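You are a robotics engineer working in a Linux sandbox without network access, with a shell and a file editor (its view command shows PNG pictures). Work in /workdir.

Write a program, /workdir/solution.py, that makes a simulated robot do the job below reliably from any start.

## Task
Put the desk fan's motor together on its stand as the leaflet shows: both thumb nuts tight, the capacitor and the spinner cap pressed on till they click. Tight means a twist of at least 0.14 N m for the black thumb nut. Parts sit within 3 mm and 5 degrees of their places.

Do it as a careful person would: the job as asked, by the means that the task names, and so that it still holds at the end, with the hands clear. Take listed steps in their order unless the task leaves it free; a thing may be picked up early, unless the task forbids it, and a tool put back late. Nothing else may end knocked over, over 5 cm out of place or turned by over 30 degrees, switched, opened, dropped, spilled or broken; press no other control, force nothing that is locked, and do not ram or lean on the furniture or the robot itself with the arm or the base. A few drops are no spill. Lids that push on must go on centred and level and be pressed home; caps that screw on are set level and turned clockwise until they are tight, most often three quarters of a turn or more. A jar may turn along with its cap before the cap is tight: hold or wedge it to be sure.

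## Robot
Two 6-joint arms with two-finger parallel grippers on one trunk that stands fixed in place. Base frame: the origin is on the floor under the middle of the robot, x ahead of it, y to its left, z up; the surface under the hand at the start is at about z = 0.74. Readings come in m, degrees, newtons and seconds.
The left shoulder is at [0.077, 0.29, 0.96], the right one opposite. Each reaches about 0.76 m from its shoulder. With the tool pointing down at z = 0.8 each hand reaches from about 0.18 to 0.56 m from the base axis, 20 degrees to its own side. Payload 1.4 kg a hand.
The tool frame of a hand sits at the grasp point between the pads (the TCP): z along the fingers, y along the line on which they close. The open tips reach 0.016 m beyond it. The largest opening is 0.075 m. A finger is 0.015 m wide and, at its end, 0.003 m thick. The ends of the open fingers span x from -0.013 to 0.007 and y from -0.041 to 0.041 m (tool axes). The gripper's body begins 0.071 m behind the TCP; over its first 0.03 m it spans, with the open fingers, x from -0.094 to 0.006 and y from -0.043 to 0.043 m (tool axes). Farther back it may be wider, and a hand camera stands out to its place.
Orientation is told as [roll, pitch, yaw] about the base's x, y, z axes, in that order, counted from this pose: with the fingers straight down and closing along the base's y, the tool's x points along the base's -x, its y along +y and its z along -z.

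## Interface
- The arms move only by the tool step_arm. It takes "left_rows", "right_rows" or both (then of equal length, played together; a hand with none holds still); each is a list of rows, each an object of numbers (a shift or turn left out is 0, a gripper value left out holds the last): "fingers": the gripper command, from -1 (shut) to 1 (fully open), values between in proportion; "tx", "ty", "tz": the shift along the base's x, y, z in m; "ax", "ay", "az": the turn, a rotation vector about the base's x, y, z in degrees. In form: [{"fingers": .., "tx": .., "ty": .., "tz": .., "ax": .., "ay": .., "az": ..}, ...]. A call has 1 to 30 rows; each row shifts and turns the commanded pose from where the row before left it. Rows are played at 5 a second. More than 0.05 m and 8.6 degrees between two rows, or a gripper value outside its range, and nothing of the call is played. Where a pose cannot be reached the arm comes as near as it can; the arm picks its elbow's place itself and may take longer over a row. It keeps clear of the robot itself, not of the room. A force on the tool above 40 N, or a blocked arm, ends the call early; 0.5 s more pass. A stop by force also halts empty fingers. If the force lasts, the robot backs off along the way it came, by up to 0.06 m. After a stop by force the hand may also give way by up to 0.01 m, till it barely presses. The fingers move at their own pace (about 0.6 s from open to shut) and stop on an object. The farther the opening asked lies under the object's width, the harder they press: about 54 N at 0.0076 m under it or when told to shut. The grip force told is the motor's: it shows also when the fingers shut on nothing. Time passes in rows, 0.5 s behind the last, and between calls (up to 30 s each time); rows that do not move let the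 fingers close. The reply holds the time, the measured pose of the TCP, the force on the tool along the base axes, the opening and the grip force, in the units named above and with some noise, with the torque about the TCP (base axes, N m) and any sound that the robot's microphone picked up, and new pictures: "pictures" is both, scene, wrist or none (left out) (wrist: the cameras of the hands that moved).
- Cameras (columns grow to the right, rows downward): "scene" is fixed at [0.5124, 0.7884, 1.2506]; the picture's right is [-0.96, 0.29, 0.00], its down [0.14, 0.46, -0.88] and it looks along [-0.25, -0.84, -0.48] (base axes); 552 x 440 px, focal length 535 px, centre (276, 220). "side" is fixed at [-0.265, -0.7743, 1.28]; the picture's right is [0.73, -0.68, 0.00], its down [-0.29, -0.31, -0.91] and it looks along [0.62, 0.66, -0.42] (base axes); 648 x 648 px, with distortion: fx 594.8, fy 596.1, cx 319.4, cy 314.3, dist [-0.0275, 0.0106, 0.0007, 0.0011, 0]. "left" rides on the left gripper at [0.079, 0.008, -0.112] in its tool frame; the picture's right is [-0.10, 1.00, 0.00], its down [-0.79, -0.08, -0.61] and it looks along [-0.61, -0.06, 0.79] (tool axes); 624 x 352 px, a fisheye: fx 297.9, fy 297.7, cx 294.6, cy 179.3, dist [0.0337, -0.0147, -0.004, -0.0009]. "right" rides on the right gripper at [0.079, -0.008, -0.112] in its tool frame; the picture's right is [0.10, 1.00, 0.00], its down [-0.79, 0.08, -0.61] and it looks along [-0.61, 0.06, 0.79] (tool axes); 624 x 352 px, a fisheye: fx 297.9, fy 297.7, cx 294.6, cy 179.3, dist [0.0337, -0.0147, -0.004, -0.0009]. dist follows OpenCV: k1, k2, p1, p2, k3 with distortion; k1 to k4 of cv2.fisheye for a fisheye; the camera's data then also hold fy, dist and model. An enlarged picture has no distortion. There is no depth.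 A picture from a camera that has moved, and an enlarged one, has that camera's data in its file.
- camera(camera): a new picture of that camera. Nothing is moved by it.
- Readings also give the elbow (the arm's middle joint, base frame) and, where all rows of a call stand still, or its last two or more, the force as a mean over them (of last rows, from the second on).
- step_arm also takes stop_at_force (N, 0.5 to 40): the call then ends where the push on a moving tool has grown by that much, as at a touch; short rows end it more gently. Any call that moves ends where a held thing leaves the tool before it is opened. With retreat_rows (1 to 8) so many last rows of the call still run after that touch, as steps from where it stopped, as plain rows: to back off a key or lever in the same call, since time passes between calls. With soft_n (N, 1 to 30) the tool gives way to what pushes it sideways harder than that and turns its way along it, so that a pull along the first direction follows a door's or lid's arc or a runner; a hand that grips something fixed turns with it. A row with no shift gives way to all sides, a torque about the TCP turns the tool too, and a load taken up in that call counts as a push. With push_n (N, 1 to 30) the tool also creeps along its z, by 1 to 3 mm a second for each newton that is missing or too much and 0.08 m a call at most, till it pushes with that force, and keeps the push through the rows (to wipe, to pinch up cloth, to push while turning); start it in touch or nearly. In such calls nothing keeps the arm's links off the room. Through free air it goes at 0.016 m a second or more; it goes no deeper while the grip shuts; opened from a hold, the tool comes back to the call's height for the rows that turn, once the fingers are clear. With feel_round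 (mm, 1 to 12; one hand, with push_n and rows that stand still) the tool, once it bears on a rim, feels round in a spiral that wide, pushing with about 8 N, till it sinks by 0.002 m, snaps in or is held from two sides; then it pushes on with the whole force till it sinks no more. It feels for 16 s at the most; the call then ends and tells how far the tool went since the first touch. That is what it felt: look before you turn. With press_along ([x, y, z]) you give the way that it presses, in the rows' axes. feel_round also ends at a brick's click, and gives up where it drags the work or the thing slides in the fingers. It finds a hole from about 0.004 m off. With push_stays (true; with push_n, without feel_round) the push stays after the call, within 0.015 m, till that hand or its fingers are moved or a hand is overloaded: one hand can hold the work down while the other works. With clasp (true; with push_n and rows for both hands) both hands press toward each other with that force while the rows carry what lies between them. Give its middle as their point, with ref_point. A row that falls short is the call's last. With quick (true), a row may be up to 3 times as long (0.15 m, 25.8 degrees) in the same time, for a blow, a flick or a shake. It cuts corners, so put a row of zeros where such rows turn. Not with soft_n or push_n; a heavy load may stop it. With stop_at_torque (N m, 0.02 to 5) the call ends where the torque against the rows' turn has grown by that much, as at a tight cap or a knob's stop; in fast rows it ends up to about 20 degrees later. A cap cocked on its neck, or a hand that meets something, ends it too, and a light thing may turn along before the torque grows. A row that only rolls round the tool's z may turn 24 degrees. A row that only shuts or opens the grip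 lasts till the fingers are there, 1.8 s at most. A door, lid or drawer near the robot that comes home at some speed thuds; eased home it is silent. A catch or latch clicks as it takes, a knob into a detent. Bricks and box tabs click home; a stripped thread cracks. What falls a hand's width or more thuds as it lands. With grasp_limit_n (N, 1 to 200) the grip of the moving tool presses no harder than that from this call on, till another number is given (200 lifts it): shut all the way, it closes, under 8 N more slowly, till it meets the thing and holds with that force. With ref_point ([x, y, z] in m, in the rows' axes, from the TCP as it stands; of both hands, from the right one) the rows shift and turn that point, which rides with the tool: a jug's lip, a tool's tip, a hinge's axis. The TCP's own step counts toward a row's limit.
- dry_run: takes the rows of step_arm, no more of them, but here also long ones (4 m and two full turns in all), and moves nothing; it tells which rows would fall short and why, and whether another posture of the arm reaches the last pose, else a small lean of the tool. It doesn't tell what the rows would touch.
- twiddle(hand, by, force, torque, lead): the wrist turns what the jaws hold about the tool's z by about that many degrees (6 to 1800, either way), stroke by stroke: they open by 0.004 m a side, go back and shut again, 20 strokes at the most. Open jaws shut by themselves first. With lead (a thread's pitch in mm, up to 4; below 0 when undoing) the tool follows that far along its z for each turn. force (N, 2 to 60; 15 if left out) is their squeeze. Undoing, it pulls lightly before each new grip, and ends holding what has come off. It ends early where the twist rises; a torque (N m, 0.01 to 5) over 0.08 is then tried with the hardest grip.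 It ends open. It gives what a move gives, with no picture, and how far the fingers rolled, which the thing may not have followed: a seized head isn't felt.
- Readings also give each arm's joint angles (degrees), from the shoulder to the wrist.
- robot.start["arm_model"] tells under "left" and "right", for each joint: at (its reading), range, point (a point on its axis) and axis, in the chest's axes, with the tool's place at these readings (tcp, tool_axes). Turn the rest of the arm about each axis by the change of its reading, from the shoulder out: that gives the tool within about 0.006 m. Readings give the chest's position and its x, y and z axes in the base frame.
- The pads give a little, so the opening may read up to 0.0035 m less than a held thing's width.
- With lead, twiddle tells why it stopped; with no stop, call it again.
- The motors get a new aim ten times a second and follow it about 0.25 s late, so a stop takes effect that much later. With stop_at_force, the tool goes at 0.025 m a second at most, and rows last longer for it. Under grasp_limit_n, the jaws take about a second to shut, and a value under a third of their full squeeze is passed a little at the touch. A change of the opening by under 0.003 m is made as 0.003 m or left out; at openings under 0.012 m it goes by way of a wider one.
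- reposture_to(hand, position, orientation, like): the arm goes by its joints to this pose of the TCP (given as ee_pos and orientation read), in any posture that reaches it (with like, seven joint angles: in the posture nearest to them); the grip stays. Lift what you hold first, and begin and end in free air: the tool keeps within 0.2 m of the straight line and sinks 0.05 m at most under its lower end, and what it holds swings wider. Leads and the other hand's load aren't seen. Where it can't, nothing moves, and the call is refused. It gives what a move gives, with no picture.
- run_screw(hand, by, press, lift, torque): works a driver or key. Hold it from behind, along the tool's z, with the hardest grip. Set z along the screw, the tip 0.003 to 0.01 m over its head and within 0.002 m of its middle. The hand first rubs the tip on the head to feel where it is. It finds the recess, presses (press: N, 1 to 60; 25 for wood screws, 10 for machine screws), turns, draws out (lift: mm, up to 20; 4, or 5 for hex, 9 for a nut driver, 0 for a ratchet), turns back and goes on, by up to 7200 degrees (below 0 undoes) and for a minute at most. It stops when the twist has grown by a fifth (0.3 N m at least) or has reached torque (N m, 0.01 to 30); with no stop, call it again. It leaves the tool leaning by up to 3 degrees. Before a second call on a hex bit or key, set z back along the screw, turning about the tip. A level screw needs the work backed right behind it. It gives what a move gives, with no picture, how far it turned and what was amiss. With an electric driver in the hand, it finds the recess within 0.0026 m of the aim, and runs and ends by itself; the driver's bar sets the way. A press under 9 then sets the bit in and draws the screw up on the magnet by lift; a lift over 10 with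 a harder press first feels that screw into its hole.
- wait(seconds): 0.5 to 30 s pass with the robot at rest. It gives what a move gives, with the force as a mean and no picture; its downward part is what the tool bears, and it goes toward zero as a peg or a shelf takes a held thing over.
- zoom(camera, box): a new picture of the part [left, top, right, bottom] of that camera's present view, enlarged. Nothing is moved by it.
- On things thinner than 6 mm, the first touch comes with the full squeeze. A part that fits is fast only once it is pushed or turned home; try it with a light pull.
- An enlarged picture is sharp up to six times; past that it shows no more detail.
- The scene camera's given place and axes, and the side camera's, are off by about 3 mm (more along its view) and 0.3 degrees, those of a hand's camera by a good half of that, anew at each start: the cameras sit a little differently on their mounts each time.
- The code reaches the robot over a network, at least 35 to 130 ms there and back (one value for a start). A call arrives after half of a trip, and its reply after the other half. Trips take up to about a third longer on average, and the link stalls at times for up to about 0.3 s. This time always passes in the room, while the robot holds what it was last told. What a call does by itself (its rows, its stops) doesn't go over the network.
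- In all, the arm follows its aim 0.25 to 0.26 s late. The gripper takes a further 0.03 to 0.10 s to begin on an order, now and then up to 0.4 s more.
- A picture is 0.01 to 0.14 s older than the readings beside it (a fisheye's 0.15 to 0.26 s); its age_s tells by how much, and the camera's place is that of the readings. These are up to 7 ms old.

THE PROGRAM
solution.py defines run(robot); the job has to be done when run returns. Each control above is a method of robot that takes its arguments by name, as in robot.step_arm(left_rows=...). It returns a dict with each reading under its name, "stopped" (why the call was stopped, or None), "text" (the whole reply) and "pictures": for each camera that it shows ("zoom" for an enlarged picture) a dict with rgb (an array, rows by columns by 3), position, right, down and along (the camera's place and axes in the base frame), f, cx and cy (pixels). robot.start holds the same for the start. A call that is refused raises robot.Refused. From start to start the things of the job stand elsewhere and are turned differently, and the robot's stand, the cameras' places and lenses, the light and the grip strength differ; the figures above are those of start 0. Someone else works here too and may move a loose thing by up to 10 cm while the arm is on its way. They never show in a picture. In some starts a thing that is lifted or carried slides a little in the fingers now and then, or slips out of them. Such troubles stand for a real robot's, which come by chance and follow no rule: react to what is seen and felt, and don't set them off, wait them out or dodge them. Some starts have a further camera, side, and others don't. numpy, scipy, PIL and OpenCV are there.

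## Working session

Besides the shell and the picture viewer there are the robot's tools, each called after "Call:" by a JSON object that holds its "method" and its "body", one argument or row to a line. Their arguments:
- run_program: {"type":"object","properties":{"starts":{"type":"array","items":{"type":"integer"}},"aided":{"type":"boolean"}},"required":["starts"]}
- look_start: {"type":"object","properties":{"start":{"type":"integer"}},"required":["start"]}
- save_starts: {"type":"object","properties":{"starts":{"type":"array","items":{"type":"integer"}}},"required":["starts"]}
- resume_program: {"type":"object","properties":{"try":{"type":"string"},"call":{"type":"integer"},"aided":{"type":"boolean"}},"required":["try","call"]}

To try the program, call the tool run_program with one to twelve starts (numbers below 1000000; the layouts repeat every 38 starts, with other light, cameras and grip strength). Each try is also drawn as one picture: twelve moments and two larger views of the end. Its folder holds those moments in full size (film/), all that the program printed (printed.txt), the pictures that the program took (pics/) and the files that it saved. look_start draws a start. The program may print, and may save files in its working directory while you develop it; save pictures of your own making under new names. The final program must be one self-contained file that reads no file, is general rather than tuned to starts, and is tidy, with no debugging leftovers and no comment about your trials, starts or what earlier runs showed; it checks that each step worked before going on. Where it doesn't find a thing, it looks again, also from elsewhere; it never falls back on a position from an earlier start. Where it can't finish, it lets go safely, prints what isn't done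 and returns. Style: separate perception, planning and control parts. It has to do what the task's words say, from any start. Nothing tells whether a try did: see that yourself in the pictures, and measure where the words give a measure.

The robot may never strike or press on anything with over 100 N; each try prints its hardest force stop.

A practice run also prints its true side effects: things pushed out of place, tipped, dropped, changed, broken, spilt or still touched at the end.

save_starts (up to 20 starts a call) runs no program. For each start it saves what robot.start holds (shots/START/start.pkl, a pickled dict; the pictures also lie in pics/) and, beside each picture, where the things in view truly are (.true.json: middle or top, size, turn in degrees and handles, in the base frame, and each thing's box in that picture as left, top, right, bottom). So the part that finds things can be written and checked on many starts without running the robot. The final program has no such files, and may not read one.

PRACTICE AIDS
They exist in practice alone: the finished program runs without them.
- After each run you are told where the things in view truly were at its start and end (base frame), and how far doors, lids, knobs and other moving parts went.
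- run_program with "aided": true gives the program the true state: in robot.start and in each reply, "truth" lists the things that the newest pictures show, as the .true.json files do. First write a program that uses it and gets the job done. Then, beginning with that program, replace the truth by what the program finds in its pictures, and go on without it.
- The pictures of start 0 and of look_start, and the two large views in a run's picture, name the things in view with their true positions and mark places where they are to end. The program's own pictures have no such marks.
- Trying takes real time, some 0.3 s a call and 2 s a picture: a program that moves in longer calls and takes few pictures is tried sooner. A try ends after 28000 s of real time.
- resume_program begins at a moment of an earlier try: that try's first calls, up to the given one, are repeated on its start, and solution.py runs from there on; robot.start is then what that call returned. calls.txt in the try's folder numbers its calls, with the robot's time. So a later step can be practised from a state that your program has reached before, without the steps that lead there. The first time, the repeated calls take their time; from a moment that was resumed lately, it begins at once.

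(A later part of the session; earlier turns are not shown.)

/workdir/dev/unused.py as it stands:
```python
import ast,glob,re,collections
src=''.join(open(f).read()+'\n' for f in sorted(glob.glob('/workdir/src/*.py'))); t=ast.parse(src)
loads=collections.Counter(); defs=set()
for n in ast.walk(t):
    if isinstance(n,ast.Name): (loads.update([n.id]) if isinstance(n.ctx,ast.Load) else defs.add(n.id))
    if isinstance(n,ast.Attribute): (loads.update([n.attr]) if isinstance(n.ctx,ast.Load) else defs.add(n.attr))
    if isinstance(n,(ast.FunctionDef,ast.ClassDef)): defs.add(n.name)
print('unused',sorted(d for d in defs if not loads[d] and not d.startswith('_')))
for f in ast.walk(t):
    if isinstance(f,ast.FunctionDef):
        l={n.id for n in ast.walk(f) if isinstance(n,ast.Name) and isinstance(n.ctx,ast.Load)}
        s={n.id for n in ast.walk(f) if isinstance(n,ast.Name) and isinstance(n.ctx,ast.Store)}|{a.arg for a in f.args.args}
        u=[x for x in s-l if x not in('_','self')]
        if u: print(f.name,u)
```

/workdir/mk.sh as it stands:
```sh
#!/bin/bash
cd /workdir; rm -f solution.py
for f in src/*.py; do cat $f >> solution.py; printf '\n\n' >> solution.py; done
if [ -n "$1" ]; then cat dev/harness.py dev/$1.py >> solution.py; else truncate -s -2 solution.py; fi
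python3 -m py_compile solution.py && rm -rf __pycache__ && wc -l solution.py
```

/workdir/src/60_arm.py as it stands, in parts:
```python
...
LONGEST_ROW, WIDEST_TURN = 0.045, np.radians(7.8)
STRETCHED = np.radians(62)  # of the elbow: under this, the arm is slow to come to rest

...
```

```bash
cd /workdir; sed -i 's/STRETCHED = np.radians(62)/STRETCHED = np.radians(68)/' src/60_arm.py; awk 'length>120' src/*.py; python3 dev/unused.py; rm -rf old/src_k; cp -r src old/src_k; ./mk.sh; cp solution.py old/final_2.py; diff old/final_1.py solution.py | head -150
```

```text
unused []
slopes ['point']
enter ['attempt']
2637 solution.py
1413a1414
> CORNERS = np.array(list(itertools.product((1, -1), repeat=2)))
1463a1465,1474
> def tipping(stand, corner, steps, share=1.0):
>     """The motions that take the capacitor from its seat through steps on its way into a corner of its clip.
> 
>     A step is its height, x and y (mm) and how much it has of the leans toward x and y, whose share is given too."""
>     (sx, sy), seat = corner, stand @ CAPACITOR.seats[0]
>     poses = [pose(np.array((sx * x, sy * y, z)) * MM, turn(share * np.radians([5 * sy * lean_y, -10 * sx * lean_x, 0])))
>              for z, x, y, lean_x, lean_y in steps]
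>     return seat @ np.array(poses) @ inverse(seat)
> 
> 
1500c1511
<         self.planner, self.holds, self.goal, self.least = planner, holds, goal, least
---
>         self.planner, self.hand, self.holds, self.goal, self.least = planner, hand, holds, goal, least
1554a1566,1568
>             if self.goal.ways_in:
>                 costs = [self.planner.sway(self.hand, way, poses[best < np.inf], width) for way in self.goal.ways_in]
>                 best[best < np.inf] += np.min(costs, axis=0).clip(0, 10)
1566c1580
<     Let go there, the thing will sink by drop."""
---
>     Let go there, the thing will sink by drop. Where there are ways in, it has to go through the motions of one."""
1568,1569c1582,1583
<     def __init__(self, places, costs=0.0, steepest=56, rise=APPROACH, taking=False, drop=0.0):
<         self.places, self.costs = np.array(places).reshape(-1, 4, 4), costs
---
>     def __init__(self, places, costs=0.0, steepest=56, rise=APPROACH, taking=False, drop=0.0, ways_in=()):
>         self.places, self.costs, self.ways_in = np.array(places).reshape(-1, 4, 4), costs, ways_in
1601a1616,1621
>     def sway(self, hand, motions, poses, gap):
>         """For each of the tool's poses: the cost, in reach and in room, of going through these motions from it."""
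>         moved = (motions[:, None] @ poses).reshape(-1, 4, 4)
>         costs = self.strain(hand, moved) / 10 + 5 - gaps(moved, bare_hand(gap), self.obstacles(), 5 * MM) / MM
>         return costs.reshape(len(motions), -1).max(0)
> 
1745c1765
<         kind, short = step.kind, step.short
---
>         kind, short, stand = step.kind, step.short, self.world.stand.pose
1747,1748c1767,1769
<         places = raised(self.world.stand.pose @ step.seat @ ways, short)
<         return Goal(places, 0.0, steepest, kind.mouth + 14 * MM - short)
---
>         ways_in = [tipping(stand, corner, [(10, 2, 2, 1, 1), (6, -2, -2, 1, 1)]) for corner in CORNERS]
>         return Goal(raised(stand @ step.seat @ ways, short), 0.0, steepest, kind.mouth + 14 * MM - short,
>                     ways_in=ways_in * (kind is CAPACITOR))
1855a1877
> STRETCHED = np.radians(68)  # of the elbow: under this, the arm is slow to come to rest
1898c1920
<         rows.append({})
---
>         rows += [{} for _ in range(4 if min(self.aim[2], aims[-1][2]) < STRETCHED else 1)]
1937,1938c1959,1961
<         postures = self.hand.model.solve(np.asarray(poses))
<         if np.any(self.hand.chain.slack(postures) < 0):
---
>         """The joint angles for poses of the tool: within the limits, or else no farther beyond them than now."""
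>         postures, slack = self.hand.model.solve(np.asarray(poses)), self.hand.chain.slack
>         if np.any(slack(postures) < np.clip(slack(self.hand.q) - 1, -30, 0)):
1945,1946c1968,1969
<         twist = twist_between(start, T)
<         count = 1 + int(max(np.linalg.norm(twist[:3]) / step, np.linalg.norm(twist[3:]) / np.radians(4)))
---
>         twist, bend = twist_between(start, T), np.abs(self.postures(T) - self.hand.q).max()
>         count = 1 + int(max(np.linalg.norm(twist[:3]) / step, np.degrees(max(np.linalg.norm(twist[3:]) / 4, bend / 6))))
2166a2190
>     OVER = ((13, 2, 2, 1, 1),)
2171,2179d2194
<     def tipped(self, corner, steps):
<         """The tool's poses for steps of height, x and y (mm) and the shares of the leans toward x and y."""
<         (sx, sy), axes, poses = corner, self.stand.pose[:3, :3], []
<         for height, x, y, lean_x, lean_y in steps:
<             foot = carry(self.stand.pose, self.placed[:3, 3] + height * MM * UP)
<             lean = turn(axes @ np.radians([5 * sy * lean_y, -10 * sx * lean_x, 0]))
<             poses.append(shifted(turned_about(self.goal(height * MM), foot, lean), axes @ (sx * x, sy * y, 0) * MM))
<         return np.array(poses)
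< 
2181,2188c2196,2202
<         """The corners of the clip into which the hand has room to tip the capacitor; the best first."""
<         planner, costs = self.arm.planner, {}
<         for corner in itertools.product((1, -1), repeat=2):
<             poses = self.tipped(corner, self.DOWN + self.UPRIGHT)
<             room = gaps(poses, bare_hand(self.hand.gap), planner.obstacles(), 5 * MM).min()
<             costs[corner] = planner.strain(self.hand, poses).max() / 10 - room / MM
<         enough = max(min(costs.values()) + 0.5, 0)
<         return [corner for corner in sorted(costs, key=costs.get) if costs[corner] < min(enough, 3)]
---
>         """The corners of the clip into which the hand has room to tip the capacitor, the best first, and how far."""
>         for share in (1.0, 0.75, 0.5, 0.25):
>             ways = [tipping(self.stand.pose, corner, self.OVER + self.DOWN + self.UPRIGHT, share) for corner in CORNERS]
>             costs = np.ravel([self.arm.planner.sway(self.hand, way, self.goal(0.0), self.hand.gap) for way in ways])
>             if costs.min() < 7:
>                 return CORNERS[np.argsort(costs)[:np.sum(costs < max(costs.min() + 0.5, 5))]], share
>         raise Unsure("there is no room for the hand at the clip")
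2191,2193c2205
<         arm, corners = self.arm, self.corners()
<         if not corners:
<             raise Unsure("there is no room for the hand at the clip")
---
>         arm, (corners, share) = self.arm, self.corners()
2195c2207,2208
<         over = self.tipped(corner, [(13, 2, 2, 1, 1)])[0]
---
>         (over,), down, upright = (tipping(self.stand.pose, corner, steps, share) @ self.goal(0.0)
>                                   for steps in (self.OVER, self.DOWN, self.UPRIGHT))
2198,2200c2211,2212
<         arm.play(arm.postures(self.tipped(corner, self.DOWN)), push=0.8)
<         pull = self.stand.pose[:3, :3] @ (-1.2 * corner[0], -1.0 * corner[1], -1.5)
<         arm.play(arm.postures(self.tipped(corner, self.UPRIGHT)), push=pull)
---
>         arm.play(arm.postures(down), push=0.8)
>         arm.play(arm.postures(upright), push=self.stand.pose[:3, :3] @ np.r_[corner * (-1.2, -1.0), -1.5])
```

Call:
{"method": "run_program", "body": {
  "starts": [554,564,535,539]
}}

```text
start 554: the program ran to its end; ended at 1427 s after 757 calls; force stops 0; side effects: none; picture: runs/048_start554/film.png
truly, at the start (base frame, m): blue motor stand middle [0.567, 0.021, 0.783], turned -88.0 degrees; bronze bush middle [0.631, 0.369, 0.756], turned 139.0 degrees; wound stator middle [0.393, -0.131, 0.763], turned -175.0 degrees; rotor with its shaft middle [0.605, 0.325, 0.804], turned -90.0 degrees; red fibre collar middle [0.593, 0.277, 0.753], turned -19.0 degrees; front motor shell middle [0.359, -0.324, 0.755], turned 144.0 degrees; teal fan blade middle [0.55, -0.292, 0.761], turned -82.0 degrees; black thumb nut middle [0.38, 0.363, 0.754], turned -173.0 degrees; black thumb nut middle [0.409, 0.261, 0.754], turned 137.0 degrees; yellow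 run capacitor middle [0.39, 0.319, 0.755], turned 148.0 degrees; white spinner cap middle [0.421, 0.387, 0.758], turned 46.0 degrees; large fan parts board middle [0.494, -0.246, 0.744], turned -92.0 degrees; small fan parts board middle [0.51, 0.325, 0.752], turned -90.0 degrees
truly, at the end (base frame, m): blue motor stand middle [0.43, 0.052, 0.783], turned -87.0 degrees; bronze bush middle [0.43, 0.064, 0.766], turned 130.0 degrees; wound stator middle [0.429, 0.064, 0.786], turned 93.0 degrees; rotor with its shaft middle [0.429, 0.064, 0.814], turned -126.0 degrees; red fibre collar middle [0.429, 0.064, 0.8], turned -55.0 degrees; front motor shell middle [0.429, 0.064, 0.805], turned -177.0 degrees; teal fan blade middle [0.429, 0.054, 0.843], turned -61.0 degrees; black thumb nut middle [0.403, 0.088, 0.817], turned 64.0 degrees; black thumb nut middle [0.456, 0.04, 0.817], turned 1.0 degrees; yellow run capacitor middle [0.433, 0.005, 0.767], turned 94.0 degrees; white spinner cap middle [0.429, 0.064, 0.866], turned 41.0 degrees; mug middle [0.17, -0.61, 0.847], turned 110.0 degrees; small fan parts board middle [0.51, 0.325, 0.752], turned -90.0 degrees; large fan parts board middle [0.494, -0.246, 0.744], turned -92.0 degrees; green water bowl middle [0.08, -0.73, 0.828], turned 90.0 degrees
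Setback: no clear way
The motor is put together.

start 564: the program ran to its end; ended at 1518 s after 766 calls; force stops 0; side effects: none; picture: runs/048_start564/film.png
truly, at the start (base frame, m): blue motor stand middle [0.528, -0.064, 0.783], turned 24.0 degrees; bronze bush middle [0.554, 0.113, 0.756], turned -59.0 degrees; wound stator middle [0.369, -0.318, 0.765], turned 55.0 degrees; rotor with its shaft middle [0.555, 0.175, 0.804], turned -90.0 degrees; red fibre collar middle [0.513, 0.11, 0.753], turned -31.0 degrees; front motor shell middle [0.328, -0.413, 0.755], turned 4.0 degrees; teal fan blade middle [0.529, -0.476, 0.761], turned -32.0 degrees; black thumb nut middle [0.368, 0.254, 0.748], turned 72.0 degrees; black thumb nut middle [0.408, 0.156, 0.754], turned 137.0 degrees; yellow run capacitor middle [0.344, 0.162, 0.755], turned 42.0 degrees; white spinner cap middle [0.404, 0.199, 0.758], turned 37.0 degrees; large fan parts board middle [0.47, -0.388, 0.744], turned -83.0 degrees; small fan parts board middle [0.46, 0.175, 0.752], turned -90.0 degrees
truly, at the end (base frame, m): blue motor stand middle [0.389, 0.003, 0.783], turned 7.0 degrees; bronze bush middle [0.377, 0.002, 0.766], turned 13.0 degrees; wound stator middle [0.376, 0.001, 0.786], turned 97.0 degrees; rotor with its shaft middle [0.377, 0.002, 0.814], turned -19.0 degrees; red fibre collar middle [0.377, 0.002, 0.8], turned -98.0 degrees; front motor shell middle [0.376, 0.002, 0.805], turned 7.0 degrees; teal fan blade middle [0.386, 0.005, 0.843], turned 53.0 degrees; black thumb nut middle [0.354, -0.026, 0.817], turned -98.0 degrees; black thumb nut middle [0.399, 0.03, 0.817], turned 70.0 degrees; yellow run capacitor middle [0.435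, 0.009, 0.767], turned -173.0 degrees; white spinner cap middle [0.377, 0.002, 0.866], turned 15.0 degrees; large fan parts board middle [0.47, -0.388, 0.744], turned -83.0 degrees; mug middle [0.12, -0.76, 0.847], turned 110.0 degrees; small fan parts board middle [0.46, 0.175, 0.752], turned -90.0 degrees
Setback: the collar is not where it was
The motor is put together.

start 535: the program ran to its end; ended at 1554 s after 777 calls; force stops 0; side effects: none; picture: runs/048_start535/film.png
truly, at the start (base frame, m): blue motor stand middle [0.548, 0.124, 0.783], turned -10.0 degrees; bronze bush middle [0.611, 0.285, 0.756], turned 27.0 degrees; wound stator middle [0.394, -0.124, 0.765], turned 171.0 degrees; rotor with its shaft middle [0.605, 0.325, 0.804], turned -90.0 degrees; red fibre collar middle [0.506, 0.3, 0.753], turned -7.0 degrees; front motor shell middle [0.423, -0.291, 0.758], turned 11.0 degrees; teal fan blade middle [0.555, -0.209, 0.761], turned -87.0 degrees; black thumb nut middle [0.382, 0.369, 0.754], turned 105.0 degrees; black thumb nut middle [0.439, 0.266, 0.754], turned -79.0 degrees; yellow run capacitor middle [0.389, 0.27, 0.755], turned -162.0 degrees; white spinner cap middle [0.485, 0.407, 0.754], turned -128.0 degrees; mug middle [0.17, -0.61, 0.847], turned 110.0 degrees; large fan parts board middle [0.51, -0.203, 0.744], turned -87.0 degrees; green water bowl middle [0.08, -0.73, 0.828], turned 90.0 degrees; small fan parts board middle [0.51, 0.325, 0.752], turned -90.0 degrees
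truly, at the end (base frame, m): blue motor stand middle [0.438, 0.058, 0.783], turned 6.0 degrees; bronze bush middle [0.426, 0.057, 0.766], turned 22.0 degrees; wound stator middle [0.425, 0.056, 0.786], turned -174.0 degrees; rotor with its shaft middle [0.426, 0.057, 0.814], turned -130.0 degrees; red fibre collar middle [0.426, 0.058, 0.8], turned 11.0 degrees; front motor shell middle [0.426, 0.057, 0.805], turned 6.0 degrees; teal fan blade middle [0.426, 0.048, 0.843], turned -58.0 degrees; black thumb nut middle [0.403, 0.029, 0.817], turned -9.0 degrees; black thumb nut middle [0.448, 0.085, 0.817], turned -160.0 degrees; yellow run capacitor middle [0.486, 0.063, 0.767], turned -173.0 degrees; white spinner cap middle [0.426, 0.057, 0.866], turned 131.0 degrees; mug middle [0.17, -0.61, 0.847], turned 110.0 degrees; small fan parts board middle [0.513, 0.325, 0.752], turned -90.0 degrees; insulating tape middle [-0.03, -0.57, 0.809], turned 90.0 degrees; green water bowl middle [0.08, -0.73, 0.828], turned 90.0 degrees; large fan parts board middle [0.51, -0.203, 0.744], turned -87.0 degrees
truly, parts that move: top chest drawer slides from 0 (shut) to 313 (open) mm: 0 at the start, 0 to 0 on the way, 0 at the end; light switch rocker turns from -7 (shut) to 7 (open) degrees: 7 at the start, 7 to 7 on the way, 7 at the end
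The motor is put together.

start 539: the program ran to its end; ended at 1699 s after 866 calls; force stops 0; side effects: none; picture: runs/048_start539/film.png
truly, at the start (base frame, m): blue motor stand middle [0.532, 0.054, 0.783], turned -45.0 degrees; bronze bush middle [0.537, 0.323, 0.756], turned -111.0 degrees; wound stator middle [0.411, -0.139, 0.765], turned -112.0 degrees; rotor with its shaft middle [0.605, 0.325, 0.804], turned -90.0 degrees; red fibre collar middle [0.653, 0.257, 0.745], turned -46.0 degrees; front motor shell middle [0.371, -0.324, 0.755], turned 134.0 degrees; teal fan blade middle [0.564, -0.307, 0.761], turned 41.0 degrees; black thumb nut middle [0.42, 0.355, 0.754], turned 3.0 degrees; black thumb nut middle [0.47, 0.329, 0.754], turned -131.0 degrees; yellow run capacitor middle [0.441, 0.25, 0.754], turned -90.0 degrees; white spinner cap middle [0.381, 0.354, 0.758], turned 87.0 degrees; large fan parts board middle [0.51, -0.235, 0.744], turned -91.0 degrees; small fan parts board middle [0.51, 0.325, 0.752], turned -90.0 degrees
truly, at the end (base frame, m): blue motor stand middle [0.435, 0.055, 0.783], turned -2.0 degrees; bronze bush middle [0.423, 0.056, 0.766], turned 125.0 degrees; wound stator middle [0.422, 0.056, 0.786], turned -92.0 degrees; rotor with its shaft middle [0.423, 0.056, 0.814], turned -125.0 degrees; red fibre collar middle [0.423, 0.056, 0.801], turned -19.0 degrees; front motor shell middle [0.423, 0.056, 0.805], turned 178.0 degrees; teal fan blade middle [0.431, 0.061, 0.843], turned 68.0 degrees; black thumb nut middle [0.396, 0.032, 0.817], turned -118.0 degrees; black thumb nut middle [0.449, 0.08, 0.817], turned 123.0 degrees; yellow run capacitor middle [0.483, 0.053, 0.767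], turned -2.0 degrees; white spinner cap middle [0.422, 0.056, 0.867], turned 101.0 degrees; mug middle [0.17, -0.61, 0.847], turned 110.0 degrees; insulating tape middle [-0.03, -0.57, 0.809], turned 90.0 degrees; small fan parts board middle [0.509, 0.325, 0.752], turned -90.0 degrees; green water bowl middle [0.08, -0.73, 0.828], turned 90.0 degrees; large fan parts board middle [0.51, -0.235, 0.744], turned -91.0 degrees
truly, parts that move: top chest drawer slides from 0 (shut) to 313 (open) mm: 0 at the start, 0 to 0 on the way, 0 at the end
The motor is put together.
```

```bash
cd /workdir; ls runs | sed 's/.*start//' | sort -n | uniq | tr '\n' ' '; cmp solution.py old/final_2.py && echo same; ls -l --time-style=full-iso runs/048*/printed.txt
```

```text
0 1 2 3 4 5 6 8 12 13 17 18 20 21 22 23 24 25 28 31 34 35 37 59 380 381 382 383 387 388 389 391 403 408 409 416 423 424 428 430 431 432 433 434 435 436 437 442 460 476 478 481 482 483 486 487 488 489 490 491 497 502 509 515 516 519 520 521 524 526 528 531 535 539 554 564 same
-rw-r--r-- 1 agent agent 27 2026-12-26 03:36:24.717608366 +0000 runs/048_start535/printed.txt
-rw-r--r-- 1 agent agent 27 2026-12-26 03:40:32.361621121 +0000 runs/048_start539/printed.txt
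-rw-r--r-- 1 agent agent 49 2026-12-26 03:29:08.849585916 +0000 runs/048_start554/printed.txt
-rw-r--r-- 1 agent agent 67 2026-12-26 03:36:44.325609376 +0000 runs/048_start564/printed.txt
```

Call:
{"method": "run_program", "body": {
  "starts": [553,559,565,542,567,561,541,568,532,547,545,536]
}}

```text
start 553: the program ran to its end; ended at 1729 s after 843 calls; force stops 0; side effects: none; picture: runs/049_start553/film.png
truly, at the start (base frame, m): blue motor stand middle [0.542, 0.021, 0.783], turned 108.0 degrees; bronze bush middle [0.661, 0.278, 0.747], turned -88.0 degrees; wound stator middle [0.42, -0.158, 0.761], turned 22.0 degrees; rotor with its shaft middle [0.605, 0.275, 0.804], turned -90.0 degrees; red fibre collar middle [0.626, 0.333, 0.753], turned 89.0 degrees; front motor shell middle [0.371, -0.369, 0.755], turned 20.0 degrees; teal fan blade middle [0.531, -0.367, 0.761], turned 160.0 degrees; black thumb nut middle [0.387, 0.297, 0.754], turned -44.0 degrees; black thumb nut middle [0.363, 0.219, 0.749], turned 92.0 degrees; yellow run capacitor middle [0.426, 0.208, 0.755], turned -65.0 degrees; white spinner cap middle [0.453, 0.355, 0.755], turned 155.0 degrees; mug middle [0.17, -0.66, 0.847], turned 110.0 degrees; large fan parts board middle [0.507, -0.283, 0.744], turned -91.0 degrees; green water bowl middle [0.08, -0.78, 0.828], turned 90.0 degrees; small fan parts board middle [0.51, 0.275, 0.752], turned -90.0 degrees
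truly, at the end (base frame, m): blue motor stand middle [0.435, 0.024, 0.783], turned 77.0 degrees; bronze bush middle [0.432, 0.012, 0.766], turned -178.0 degrees; wound stator middle [0.432, 0.011, 0.786], turned -103.0 degrees; rotor with its shaft middle [0.432, 0.012, 0.814], turned -35.0 degrees; red fibre collar middle [0.433, 0.012, 0.8], turned 67.0 degrees; front motor shell middle [0.432, 0.011, 0.805], turned 76.0 degrees; teal fan blade middle [0.425, 0.018, 0.843], turned 172.0 degrees; black thumb nut middle [0.413, 0.043, 0.817], turned -147.0 degrees; black thumb nut middle [0.451, -0.019, 0.817], turned -94.0 degrees; yellow run capacitor middle [0.446, 0.071, 0.767], turned 76.0 degrees; white spinner cap middle [0.432, 0.012, 0.866], turned 25.0 degrees; mug middle [0.17, -0.66, 0.847], turned 110.0 degrees; large fan parts board middle [0.507, -0.283, 0.744], turned -91.0 degrees; small fan parts board middle [0.512, 0.275, 0.752], turned -90.0 degrees; insulating tape middle [-0.03, -0.62, 0.809], turned 90.0 degrees; green water bowl middle [0.08, -0.78, 0.828], turned 90.0 degrees
The motor is put together.

start 559: the program ran to its end; ended at 1683 s after 894 calls; force stops 0; side effects: none; picture: runs/049_start559/film.png
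truly, at the start (base frame, m): blue motor stand middle [0.503, 0.132, 0.783], turned -41.0 degrees; bronze bush middle [0.541, 0.271, 0.756], turned 55.0 degrees; wound stator middle [0.343, -0.169, 0.765], turned -60.0 degrees; rotor with its shaft middle [0.555, 0.325, 0.804], turned -90.0 degrees; red fibre collar middle [0.614, 0.37, 0.746], turned -87.0 degrees; front motor shell middle [0.305, -0.297, 0.755], turned -150.0 degrees; teal fan blade middle [0.494, -0.186, 0.761], turned -78.0 degrees; black thumb nut middle [0.467, 0.406, 0.746], turned -66.0 degrees; black thumb nut middle [0.408, 0.312, 0.754], turned 69.0 degrees; yellow run capacitor middle [0.339, 0.307, 0.755], turned 73.0 degrees; white spinner cap middle [0.452, 0.348, 0.758], turned 61.0 degrees; small fan parts board middle [0.46, 0.325, 0.752], turned -90.0 degrees; large fan parts board middle [0.462, -0.204, 0.744], turned -86.0 degrees
truly, at the end (base frame, m): blue motor stand middle [0.396, 0.019, 0.783], turned -10.0 degrees; bronze bush middle [0.385, 0.022, 0.766], turned 42.0 degrees; wound stator middle [0.384, 0.021, 0.786], turned -100.0 degrees; rotor with its shaft middle [0.385, 0.022, 0.814], turned 129.0 degrees; red fibre collar middle [0.385, 0.022, 0.8], turned -23.0 degrees; front motor shell middle [0.384, 0.022, 0.805], turned -100.0 degrees; teal fan blade middle [0.379, 0.014, 0.843], turned -94.0 degrees; black thumb nut middle [0.413, 0.042, 0.817], turned 143.0 degrees; black thumb nut middle [0.354, 0.001, 0.817], turned -19.0 degrees; yellow run capacitor middle [0.442, 0.011, 0.767], turned 171.0 degrees; white spinner cap middle [0.385, 0.022, 0.866], turned 44.0 degrees; mug middle [0.12, -0.61, 0.847], turned 110.0 degrees; small fan parts board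 middle [0.46, 0.325, 0.752], turned -90.0 degrees; large fan parts board middle [0.462, -0.204, 0.744], turned -86.0 degrees; green water bowl middle [0.03, -0.73, 0.828], turned 90.0 degrees
The motor is put together.

start 565: the program ran to its end; ended at 1362 s after 683 calls; force stops 0; side effects: none; picture: runs/049_start565/film.png
truly, at the start (base frame, m): blue motor stand middle [0.577, 0.086, 0.783], turned -28.0 degrees; bronze bush middle [0.513, 0.321, 0.756], turned -178.0 degrees; wound stator middle [0.404, -0.144, 0.765], turned 26.0 degrees; rotor with its shaft middle [0.584, 0.326, 0.804], turned -89.0 degrees; red fibre collar middle [0.578, 0.369, 0.753], turned -151.0 degrees; front motor shell middle [0.361, -0.248, 0.755], turned 5.0 degrees; teal fan blade middle [0.569, -0.269, 0.761], turned 22.0 degrees; black thumb nut middle [0.483, 0.385, 0.754], turned 43.0 degrees; black thumb nut middle [0.454, 0.288, 0.754], turned -89.0 degrees; yellow run capacitor middle [0.416, 0.265, 0.755], turned -82.0 degrees; white spinner cap middle [0.441, 0.383, 0.758], turned 93.0 degrees; large fan parts board middle [0.506, -0.217, 0.744], turned -86.0 degrees; small fan parts board middle [0.489, 0.325, 0.752], turned -89.0 degrees
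truly, at the end (base frame, m): blue motor stand middle [0.423, 0.05, 0.783], turned 3.0 degrees; bronze bush middle [0.411, 0.05, 0.766], turned 63.0 degrees; wound stator middle [0.411, 0.049, 0.786], turned 3.0 degrees; rotor with its shaft middle [0.411, 0.049, 0.814], turned -129.0 degrees; red fibre collar middle [0.411, 0.05, 0.8], turned 143.0 degrees; front motor shell middle [0.41, 0.049, 0.805], turned 3.0 degrees; teal fan blade middle [0.42, 0.054, 0.843], turned 59.0 degrees; black thumb nut middle [0.435, 0.076, 0.817], turned -29.0 degrees; black thumb nut middle [0.386, 0.023, 0.817], turned -171.0 degrees; yellow run capacitor middle [0.47, 0.052, 0.767], turned 2.0 degrees; white spinner cap middle [0.411, 0.049, 0.866], turned 40.0 degrees; mug middle [0.17, -0.61, 0.847], turned 110.0 degrees; small fan parts board middle [0.489, 0.325, 0.752], turned -90.0 degrees; green water bowl middle [0.08, -0.73, 0.828], turned 90.0 degrees; large fan parts board middle [0.506, -0.217, 0.744], turned -86.0 degrees
The motor is put together.

start 542: the program ran to its end; ended at 1807 s after 929 calls; force stops 0; side effects: none; picture: runs/049_start542/film.png
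truly, at the start (base frame, m): blue motor stand middle [0.498, -0.052, 0.783], turned -21.0 degrees; bronze bush middle [0.494, 0.256, 0.756], turned -88.0 degrees; wound stator middle [0.434, -0.201, 0.762], turned -13.0 degrees; rotor with its shaft middle [0.561, 0.222, 0.804], turned -88.0 degrees; red fibre collar middle [0.56, 0.18, 0.753], turned 119.0 degrees; front motor shell middle [0.327, -0.451, 0.755], turned -42.0 degrees; teal fan blade middle [0.48, -0.422, 0.761], turned -89.0 degrees; black thumb nut middle [0.424, 0.3, 0.746], turned -152.0 degrees; black thumb nut middle [0.432, 0.182, 0.754], turned -88.0 degrees; yellow run capacitor middle [0.309, 0.192, 0.747], turned 35.0 degrees; white spinner cap middle [0.352, 0.254, 0.758], turned -9.0 degrees; small fan parts board middle [0.466, 0.219, 0.752], turned -88.0 degrees; large fan parts board middle [0.444, -0.316, 0.744], turned -89.0 degrees
truly, at the end (base frame, m): blue motor stand middle [0.403, -0.003, 0.783], turned 3.0 degrees; bronze bush middle [0.391, -0.004, 0.766], turned -162.0 degrees; wound stator middle [0.39, -0.004, 0.786], turned -87.0 degrees; rotor with its shaft middle [0.391, -0.003, 0.814], turned -28.0 degrees; red fibre collar middle [0.391, -0.003, 0.8], turned 122.0 degrees; front motor shell middle [0.391, -0.003, 0.805], turned 3.0 degrees; teal fan blade middle [0.389, -0.013, 0.843], turned -71.0 degrees; black thumb nut middle [0.366, -0.03, 0.817], turned -146.0 degrees; black thumb nut middle [0.414, 0.023, 0.817], turned -121.0 degrees; yellow run capacitor middle [0.45, -0.001, 0.767], turned -177.0 degrees; white spinner cap middle [0.391, -0.003, 0.866], turned -81.0 degrees; large fan parts board middle [0.444, -0.316, 0.744], turned -89.0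 degrees; mug middle [0.12, -0.71, 0.847], turned 110.0 degrees; small fan parts board middle [0.469, 0.218, 0.752], turned -88.0 degrees
Setback: the arm was stopped
Setback: something is in the way
The motor is put together.

start 567: the program ran to its end; ended at 1265 s after 597 calls; force stops 0; side effects: none; picture: runs/049_start567/film.png
truly, at the start (base frame, m): blue motor stand middle [0.452, 0.047, 0.783], turned -145.0 degrees; bronze bush middle [0.526, 0.328, 0.756], turned -5.0 degrees; wound stator middle [0.288, -0.157, 0.762], turned -135.0 degrees; rotor with its shaft middle [0.505, 0.275, 0.804], turned -90.0 degrees; red fibre collar middle [0.456, 0.327, 0.753], turned 11.0 degrees; front motor shell middle [0.317, -0.368, 0.755], turned 87.0 degrees; teal fan blade middle [0.467, -0.213, 0.761], turned -175.0 degrees; black thumb nut middle [0.404, 0.314, 0.754], turned -165.0 degrees; black thumb nut middle [0.356, 0.22, 0.754], turned 149.0 degrees; yellow run capacitor middle [0.268, 0.268, 0.752], turned -180.0 degrees; white spinner cap middle [0.309, 0.354, 0.755], turned 53.0 degrees; large fan parts board middle [0.41, -0.27, 0.744], turned -90.0 degrees; small fan parts board middle [0.41, 0.275, 0.752], turned -90.0 degrees; fan motor leaflet middle [0.685, -0.046, 0.873], turned -92.0 degrees
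truly, at the end (base frame, m): blue motor stand middle [0.352, 0.002, 0.783], turned -129.0 degrees; bronze bush middle [0.36, 0.011, 0.766], turned -64.0 degrees; wound stator middle [0.36, 0.011, 0.786], turned -129.0 degrees; rotor with its shaft middle [0.361, 0.011, 0.814], turned -134.0 degrees; red fibre collar middle [0.36, 0.011, 0.8], turned -35.0 degrees; front motor shell middle [0.361, 0.011, 0.805], turned -129.0 degrees; teal fan blade middle [0.353, 0.016, 0.843], turned 177.0 degrees; black thumb nut middle [0.364, -0.024, 0.817], turned 98.0 degrees; black thumb nut middle [0.357, 0.048, 0.817], turned 41.0 degrees; yellow run capacitor middle [0.322, -0.035, 0.767], turned -131.0 degrees; white spinner cap middle [0.361, 0.011, 0.866], turned -67.0 degrees; small fan parts board middle [0.41, 0.275, 0.752], turned -90.0 degrees; large fan parts board middle [0.41, -0.27, 0.744], turned -90.0 degrees; mug middle [0.07, -0.66, 0.847], turned 110.0 degrees
Setback: the fingers have missed the nut
The motor is put together.

start 561: the program ran to its end; ended at 1621 s after 913 calls; force stops 0; side effects: none; picture: runs/049_start561/film.png
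truly, at the start (base frame, m): blue motor stand middle [0.543, -0.081, 0.783], turned -46.0 degrees; bronze bush middle [0.537, 0.283, 0.756], turned 39.0 degrees; wound stator middle [0.429, -0.285, 0.765], turned -83.0 degrees; rotor with its shaft middle [0.605, 0.225, 0.804], turned -90.0 degrees; red fibre collar middle [0.557, 0.137, 0.746], turned -177.0 degrees; front motor shell middle [0.4, -0.443, 0.755], turned 128.0 degrees; teal fan blade middle [0.567, -0.286, 0.761], turned -6.0 degrees; black thumb nut middle [0.358, 0.262, 0.746], turned -170.0 degrees; black thumb nut middle [0.475, 0.189, 0.754], turned -90.0 degrees; yellow run capacitor middle [0.36, 0.152, 0.747], turned 122.0 degrees; white spinner cap middle [0.488, 0.246, 0.758], turned 62.0 degrees; large fan parts board middle [0.508, -0.323, 0.744], turned -85.0 degrees; small fan parts board middle [0.51, 0.225, 0.752], turned -90.0 degrees
truly, at the end (base frame, m): blue motor stand middle [0.431, 0.034, 0.783], turned -91.0 degrees; bronze bush middle [0.431, 0.047, 0.766], turned -1.0 degrees; wound stator middle [0.431, 0.048, 0.786], turned -1.0 degrees; rotor with its shaft middle [0.431, 0.047, 0.814], turned -111.0 degrees; red fibre collar middle [0.431, 0.047, 0.8], turned -120.0 degrees; front motor shell middle [0.431, 0.047, 0.805], turned -91.0 degrees; teal fan blade middle [0.421, 0.045, 0.843], turned -135.0 degrees; black thumb nut middle [0.406, 0.073, 0.817], turned 116.0 degrees; black thumb nut middle [0.456, 0.021, 0.817], turned 151.0 degrees; yellow run capacitor middle [0.43, -0.012, 0.766], turned 89.0 degrees; white spinner cap middle [0.431, 0.047, 0.866], turned 33.0 degrees; mug middle [0.17, -0.71, 0.847], turned 110.0 degrees; large fan parts board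 middle [0.508, -0.323, 0.744], turned -85.0 degrees; small fan parts board middle [0.513, 0.225, 0.752], turned -90.0 degrees; insulating tape middle [-0.03, -0.67, 0.809], turned 90.0 degrees
The motor is put together.

start 541: the program ran to its end; ended at 1272 s after 598 calls; force stops 0; side effects: none; picture: runs/049_start541/film.png
truly, at the start (base frame, m): blue motor stand middle [0.52, 0.065, 0.783], turned -152.0 degrees; bronze bush middle [0.486, 0.269, 0.756], turned -3.0 degrees; wound stator middle [0.468, -0.173, 0.765], turned -180.0 degrees; rotor with its shaft middle [0.555, 0.325, 0.804], turned -90.0 degrees; red fibre collar middle [0.571, 0.275, 0.753], turned -110.0 degrees; front motor shell middle [0.321, -0.339, 0.755], turned 125.0 degrees; teal fan blade middle [0.54, -0.307, 0.761], turned 8.0 degrees; black thumb nut middle [0.316, 0.347, 0.748], turned 51.0 degrees; black thumb nut middle [0.399, 0.324, 0.754], turned 140.0 degrees; yellow run capacitor middle [0.426, 0.262, 0.755], turned -101.0 degrees; white spinner cap middle [0.367, 0.407, 0.754], turned -177.0 degrees; small fan parts board middle [0.46, 0.325, 0.752], turned -90.0 degrees; large fan parts board middle [0.458, -0.223, 0.744], turned -87.0 degrees
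truly, at the end (base frame, m): blue motor stand middle [0.369, -0.003, 0.783], turned -138.0 degrees; bronze bush middle [0.378, 0.006, 0.766], turned -19.0 degrees; wound stator middle [0.379, 0.005, 0.786], turned -138.0 degrees; rotor with its shaft middle [0.378, 0.006, 0.814], turned -140.0 degrees; red fibre collar middle [0.378, 0.006, 0.8], turned -63.0 degrees; front motor shell middle [0.378, 0.005, 0.805], turned -138.0 degrees; teal fan blade middle [0.386, 0.011, 0.843], turned 69.0 degrees; black thumb nut middle [0.376, -0.03, 0.817], turned -108.0 degrees; black thumb nut middle [0.38, 0.042, 0.817], turned 91.0 degrees; yellow run capacitor middle [0.333, -0.035, 0.767], turned -138.0 degrees; white spinner cap middle [0.378, 0.006, 0.866], turned 84.0 degrees; mug middle [0.12, -0.61, 0.847], turned 110.0 degrees; small fan parts board middle [0.46, 0.322, 0.752], turned -89.0 degrees; large fan parts board middle [0.458, -0.223, 0.744], turned -87.0 degrees; green water bowl middle [0.03, -0.73, 0.828], turned 90.0 degrees
Setback: the stand is not where it was
Setback: the arm was stopped
The motor is put together.

start 568: the program ran to its end; ended at 1338 s after 683 calls; force stops 0; side effects: none; picture: runs/049_start568/film.png
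truly, at the start (base frame, m): blue motor stand middle [0.525, 0.009, 0.783], turned -163.0 degrees; bronze bush middle [0.347, 0.195, 0.748], turned -27.0 degrees; wound stator middle [0.368, -0.155, 0.762], turned 161.0 degrees; rotor with its shaft middle [0.555, 0.275, 0.804], turned -90.0 degrees; red fibre collar middle [0.541, 0.211, 0.753], turned -36.0 degrees; front motor shell middle [0.343, -0.385, 0.755], turned 62.0 degrees; teal fan blade middle [0.52, -0.271, 0.761], turned 106.0 degrees; black thumb nut middle [0.455, 0.338, 0.754], turned 12.0 degrees; black thumb nut middle [0.428, 0.214, 0.754], turned 111.0 degrees; yellow run capacitor middle [0.36, 0.239, 0.76], turned -90.0 degrees; white spinner cap middle [0.379, 0.295, 0.758], turned 11.0 degrees; small fan parts board middle [0.46, 0.275, 0.752], turned -90.0 degrees; large fan parts board middle [0.46, -0.27, 0.744], turned -90.0 degrees
truly, at the end (base frame, m): blue motor stand middle [0.384, -0.01, 0.783], turned -105.0 degrees; bronze bush middle [0.387, 0.002, 0.766], turned -11.0 degrees; wound stator middle [0.387, 0.002, 0.786], turned 165.0 degrees; rotor with its shaft middle [0.387, 0.002, 0.814], turned -63.0 degrees; red fibre collar middle [0.387, 0.002, 0.8], turned -104.0 degrees; front motor shell middle [0.387, 0.001, 0.805], turned -15.0 degrees; teal fan blade middle [0.379, 0.007, 0.843], turned -179.0 degrees; black thumb nut middle [0.405, -0.029, 0.817], turned -138.0 degrees; black thumb nut middle [0.369, 0.033, 0.817], turned 24.0 degrees; yellow run capacitor middle [0.372, -0.056, 0.766], turned -104.0 degrees; white spinner cap middle [0.387, 0.002, 0.866], turned -86.0 degrees; mug middle [0.12, -0.66, 0.847], turned 110.0 degrees; small fan parts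 board middle [0.46, 0.275, 0.752], turned -90.0 degrees; large fan parts board middle [0.46, -0.27, 0.744], turned -90.0 degrees; green water bowl middle [0.03, -0.78, 0.828], turned 90.0 degrees
The motor is put together.

start 532: the program ran to its end; ended at 1313 s after 623 calls; force stops 0; side effects: none; picture: runs/049_start532/film.png
truly, at the start (base frame, m): blue motor stand middle [0.4, -0.017, 0.783], turned 69.0 degrees; bronze bush middle [0.361, 0.157, 0.756], turned 90.0 degrees; wound stator middle [0.252, -0.223, 0.763], turned 100.0 degrees; rotor with its shaft middle [0.455, 0.225, 0.804], turned -90.0 degrees; red fibre collar middle [0.433, 0.322, 0.746], turned -2.0 degrees; front motor shell middle [0.2, -0.393, 0.755], turned -174.0 degrees; teal fan blade middle [0.427, -0.38, 0.761], turned 163.0 degrees; black thumb nut middle [0.373, 0.288, 0.754], turned 81.0 degrees; black thumb nut middle [0.325, 0.189, 0.754], turned -90.0 degrees; yellow run capacitor middle [0.26, 0.189, 0.76], turned -90.0 degrees; white spinner cap middle [0.224, 0.306, 0.754], turned 163.0 degrees; small fan parts board middle [0.36, 0.225, 0.752], turned -90.0 degrees; large fan parts board middle [0.365, -0.339, 0.744], turned -94.0 degrees; fan motor leaflet middle [0.651, -0.118, 0.873], turned -91.0 degrees; red t-shirt middle [0.641, 0.239, 0.772], its own corners (two of the hem, then the upper outer ends) [[0.637, 0.318, 0.741], [0.645, 0.246, 0.741], [0.543, 0.19, 0.741], [0.718, 0.294, 0.741]], the middle of its top edge [0.619, 0.155, 0.745], 20% lying open
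truly, at the end (base frame, m): blue motor stand middle [0.383, -0.001, 0.783], turned 68.0 degrees; bronze bush middle [0.379, -0.013, 0.766], turned 21.0 degrees; wound stator middle [0.379, -0.013, 0.786], turned -112.0 degrees; rotor with its shaft middle [0.379, -0.013, 0.814], turned -127.0 degrees; red fibre collar middle [0.378, -0.013, 0.8], turned -136.0 degrees; front motor shell middle [0.379, -0.013, 0.805], turned -112.0 degrees; teal fan blade middle [0.369, -0.013, 0.843], turned -145.0 degrees; black thumb nut middle [0.364, 0.02, 0.817], turned -18.0 degrees; black thumb nut middle [0.393, -0.046, 0.817], turned -134.0 degrees; yellow run capacitor middle [0.401, 0.043, 0.766], turned -112.0 degrees; white spinner cap middle [0.379, -0.013, 0.866], turned -105.0 degrees; large fan parts board middle [0.365, -0.339, 0.744], turned -94.0 degrees; small fan parts board middle [0.36, 0.225, 0.752], turned -90.0 degrees; mug middle [0.02, -0.71, 0.847], turned 110.0 degrees
truly, parts that move: light switch rocker turns from -7 (shut) to 7 (open) degrees: 7 at the start, 7 to 7 on the way, 7 at the end
Setback: the shell is not where it was
The motor is put together.

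start 547: the program ran to its end; ended at 1490 s after 861 calls; force stops 0; side effects: none; picture: runs/049_start547/film.png
truly, at the start (base frame, m): blue motor stand middle [0.475, -0.154, 0.783], turned -18.0 degrees; bronze bush middle [0.48, 0.259, 0.747], turned 0.0 degrees; wound stator middle [0.323, -0.338, 0.765], turned -93.0 degrees; rotor with its shaft middle [0.505, 0.175, 0.804], turned -90.0 degrees; red fibre collar middle [0.517, 0.222, 0.753], turned 32.0 degrees; front motor shell middle [0.293, -0.445, 0.758], turned 82.0 degrees; teal fan blade middle [0.468, -0.483, 0.761], turned -40.0 degrees; black thumb nut middle [0.344, 0.253, 0.748], turned -97.0 degrees; black thumb nut middle [0.341, 0.141, 0.754], turned -172.0 degrees; yellow run capacitor middle [0.295, 0.168, 0.755], turned 24.0 degrees; white spinner cap middle [0.256, 0.236, 0.75], turned 87.0 degrees; large fan parts board middle [0.42, -0.393, 0.744], turned -93.0 degrees; small fan parts board middle [0.41, 0.175, 0.752], turned -90.0 degrees; fan motor leaflet middle [0.693, -0.165, 0.873], turned -90.0 degrees
truly, at the end (base frame, m): blue motor stand middle [0.35, -0.008, 0.783], turned -16.0 degrees; bronze bush middle [0.338, -0.004, 0.766], turned -168.0 degrees; wound stator middle [0.339, -0.004, 0.786], turned -16.0 degrees; rotor with its shaft middle [0.338, -0.004, 0.814], turned -121.0 degrees; red fibre collar middle [0.338, -0.004, 0.8], turned -1.0 degrees; front motor shell middle [0.338, -0.004, 0.805], turned 164.0 degrees; teal fan blade middle [0.341, -0.014, 0.843], turned -40.0 degrees; black thumb nut middle [0.37, 0.013, 0.817], turned -47.0 degrees; black thumb nut middle [0.306, -0.022, 0.817], turned 110.0 degrees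; yellow run capacitor middle [0.395, -0.021, 0.767], turned 164.0 degrees; white spinner cap middle [0.338, -0.004, 0.866], turned 120.0 degrees; large fan parts board middle [0.42, -0.393, 0.744], turned -93.0 degrees; small fan parts board middle [0.414, 0.174, 0.752], turned -90.0 degrees; mug middle [0.07, -0.76, 0.847], turned 110.0 degrees
truly, parts that move: light switch rocker turns from -7 (shut) to 7 (open) degrees: 7 at the start, 7 to 7 on the way, 7 at the end
The motor is put together.

start 545: the program ran to its end; ended at 1488 s after 797 calls; force stops 0; side effects: none; picture: runs/049_start545/film.png
truly, at the start (base frame, m): blue motor stand middle [0.536, -0.018, 0.783], turned -119.0 degrees; bronze bush middle [0.635, 0.325, 0.756], turned -70.0 degrees; wound stator middle [0.422, -0.205, 0.765], turned 73.0 degrees; rotor with its shaft middle [0.61, 0.273, 0.804], turned -90.0 degrees; red fibre collar middle [0.631, 0.214, 0.753], turned -124.0 degrees; front motor shell middle [0.371, -0.293, 0.755], turned 176.0 degrees; teal fan blade middle [0.56, -0.316, 0.761], turned -98.0 degrees; black thumb nut middle [0.48, 0.309, 0.754], turned -90.0 degrees; black thumb nut middle [0.48, 0.237, 0.754], turned -90.0 degrees; yellow run capacitor middle [0.386, 0.242, 0.755], turned -170.0 degrees; white spinner cap middle [0.432, 0.341, 0.758], turned -84.0 degrees; large fan parts board middle [0.516, -0.302, 0.744], turned -98.0 degrees; small fan parts board middle [0.515, 0.273, 0.752], turned -90.0 degrees
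truly, at the end (base frame, m): blue motor stand middle [0.43, 0.024, 0.783], turned -88.0 degrees; bronze bush middle [0.429, 0.036, 0.766], turned -88.0 degrees; wound stator middle [0.429, 0.036, 0.786], turned 92.0 degrees; rotor with its shaft middle [0.429, 0.036, 0.814], turned -74.0 degrees; red fibre collar middle [0.429, 0.035, 0.8], turned -157.0 degrees; front motor shell middle [0.429, 0.036, 0.805], turned -178.0 degrees; teal fan blade middle [0.429, 0.026, 0.843], turned -62.0 degrees; black thumb nut middle [0.455, 0.012, 0.817], turned -127.0 degrees; black thumb nut middle [0.403, 0.061, 0.817], turned -157.0 degrees; yellow run capacitor middle [0.431, -0.024, 0.767], turned 92.0 degrees; white spinner cap middle [0.429, 0.036, 0.866], turned -90.0 degrees; mug middle [0.17, -0.66, 0.847], turned 110.0 degrees; large fan parts board middle [0.516, -0.302, 0.744], turned -98.0 degrees; small fan parts board middle [0.516, 0.273, 0.752], turned -90.0 degrees; insulating tape middle [-0.03, -0.62, 0.809], turned 90.0 degrees; green water bowl middle [0.08, -0.78, 0.828], turned 90.0 degrees
The motor is put together.

start 536: the program ran to its end; ended at 1470 s after 823 calls; force stops 0; side effects: none; picture: runs/049_start536/film.png
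truly, at the start (base frame, m): blue motor stand middle [0.541, -0.004, 0.783], turned -84.0 degrees; bronze bush middle [0.485, 0.289, 0.756], turned 149.0 degrees; wound stator middle [0.4, -0.127, 0.765], turned 79.0 degrees; rotor with its shaft middle [0.605, 0.325, 0.804], turned -90.0 degrees; red fibre collar middle [0.575, 0.38, 0.753], turned 79.0 degrees; front motor shell middle [0.39, -0.313, 0.756], turned 30.0 degrees; teal fan blade middle [0.568, -0.304, 0.761], turned -177.0 degrees; black thumb nut middle [0.5, 0.377, 0.754], turned -17.0 degrees; black thumb nut middle [0.445, 0.243, 0.749], turned -179.0 degrees; yellow run capacitor middle [0.399, 0.316, 0.755], turned 10.0 degrees; white spinner cap middle [0.327, 0.398, 0.752], turned -2.0 degrees; large fan parts board middle [0.506, -0.213, 0.744], turned -93.0 degrees; small fan parts board middle [0.51, 0.325, 0.752], turned -90.0 degrees
truly, at the end (base frame, m): blue motor stand middle [0.426, 0.027, 0.783], turned -97.0 degrees; bronze bush middle [0.428, 0.04, 0.766], turned 108.0 degrees; wound stator middle [0.427, 0.039, 0.786], turned 174.0 degrees; rotor with its shaft middle [0.428, 0.04, 0.814], turned -134.0 degrees; red fibre collar middle [0.428, 0.04, 0.801], turned -174.0 degrees; front motor shell middle [0.427, 0.039, 0.805], turned 172.0 degrees; teal fan blade middle [0.419, 0.045, 0.843], turned 180.0 degrees; black thumb nut middle [0.45, 0.011, 0.817], turned -157.0 degrees; black thumb nut middle [0.405, 0.068, 0.817], turned 162.0 degrees; yellow run capacitor middle [0.421, -0.02, 0.766], turned -96.0 degrees; white spinner cap middle [0.427, 0.04, 0.867], turned 19.0 degrees; mug middle [0.17, -0.61, 0.847], turned 110.0 degrees; small fan parts board middle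 [0.509, 0.325, 0.752], turned -90.0 degrees; insulating tape middle [-0.03, -0.57, 0.809], turned 90.0 degrees; green water bowl middle [0.08, -0.73, 0.828], turned 90.0 degrees; large fan parts board middle [0.506, -0.213, 0.744], turned -93.0 degrees
truly, parts that move: light switch rocker turns from -7 (shut) to 7 (open) degrees: 7 at the start, 7 to 7 on the way, 7 at the end
The motor is put together.
```

```bash
cd /workdir; head -c 1500 runs/049_start542/calls.txt; echo; echo ....; for d in runs/048_* runs/049_*; do echo "$d lines $(wc -l < $d/calls.txt) snap/click $(grep -c -i -E 'snap|click' $d/calls.txt) thud $(grep -c -i thud $d/calls.txt) stopped $(grep -c -i -E 'stopped|left the' $d/calls.txt)"; done; ls runs/049_start542/film
```

```text
1 0.8 s camera
2 1.8 s zoom
3 8.2 s camera
4 10.1 s zoom
5 17.9 s step_arm
6 22.2 s step_arm
7 22.3 s camera
8 23.7 s zoom
9 28.1 s zoom
10 35.2 s step_arm
11 35.4 s camera
12 42.0 s step_arm
13 42.1 s camera
14 45.4 s zoom
15 52.4 s zoom
16 66.0 s step_arm
17 66.1 s camera
18 67.4 s zoom
19 77.5 s step_arm
20 77.6 s camera
21 80.8 s zoom
22 87.8 s zoom
23 98.5 s step_arm
24 101.5 s step_arm
25 101.6 s camera
26 105.9 s zoom
27 115.9 s step_arm
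28 118.2 s step_arm
29 118.3 s camera
30 120.2 s zoom
31 129.3 s step_arm
32 131.9 s step_arm
33 132.1 s camera
34 135.7 s zoom
35 141.8 s zoom
36 145.7 s zoom
37 148.6 s zoom
38 155.8 s step_arm
39 155.9 s camera
40 157.8 s zoom
41 163.3 s zoom
42 167.1 s zoom
43 177.5 s step_arm
44 182.3 s step_arm
45 182.5 s zoom
46 186.7 s step_arm
47 189.0 s step_arm
48 190.6 s step_arm
49 192.3 s step_arm
50 193.9 s step_arm
51 195.6 s step_arm
52 197.1 s step_arm
53 199.0 s step_arm
54 201.2 s step_arm
55 203.7 s step_arm
56 205.1 s step_arm
57 206.6 s step_arm
58 208.0 s step_arm
59 209.5 s step_arm
60 210.5 s step_arm
61 212.2 s step_arm
62 213.2 s step_arm
63 214.4 s step_arm
64 214.6 s zoom
65 224.4 s step_arm
66 224.5 s zoom
67 226.3 s step_arm
68 227.9 s step_arm
69 229.4 s step_arm
70 231.1 s step_arm
71 232.4 s step_arm
72 233.7 s step_arm
73 234.9 s step_arm
74 236.2 s step_arm
75 236.3 s zoom
76 242.3 s step_arm
77 244.9 s step_arm
78 245.1 s zoom
79 248.2 s camera
80 253.0 s step_arm
81 253.1 s zoom
82 255.3 s step_arm
83 256.7 s step
....
runs/048_start535 lines 777 snap/click 0 thud 0 stopped 0
runs/048_start539 lines 866 snap/click 0 thud 0 stopped 0
runs/048_start554 lines 757 snap/click 0 thud 0 stopped 0
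runs/048_start564 lines 766 snap/click 0 thud 0 stopped 0
runs/049_start532 lines 623 snap/click 0 thud 0 stopped 0
runs/049_start536 lines 823 snap/click 0 thud 0 stopped 0
runs/049_start541 lines 598 snap/click 0 thud 0 stopped 0
runs/049_start542 lines 929 snap/click 0 thud 0 stopped 0
runs/049_start545 lines 797 snap/click 0 thud 0 stopped 0
runs/049_start547 lines 861 snap/click 0 thud 0 stopped 0
runs/049_start553 lines 843 snap/click 0 thud 0 stopped 0
runs/049_start559 lines 894 snap/click 0 thud 0 stopped 0
runs/049_start561 lines 913 snap/click 0 thud 0 stopped 0
runs/049_start565 lines 683 snap/click 0 thud 0 stopped 0
runs/049_start567 lines 597 snap/click 0 thud 0 stopped 0
runs/049_start568 lines 683 snap/click 0 thud 0 stopped 0
00_0s.png
01_52s.png
02_116s.png
03_209s.png
04_307s.png
05_440s.png
06_606s.png
07_834s.png
08_1087s.png
09_1338s.png
10_1563s.png
11_1807s.png
```

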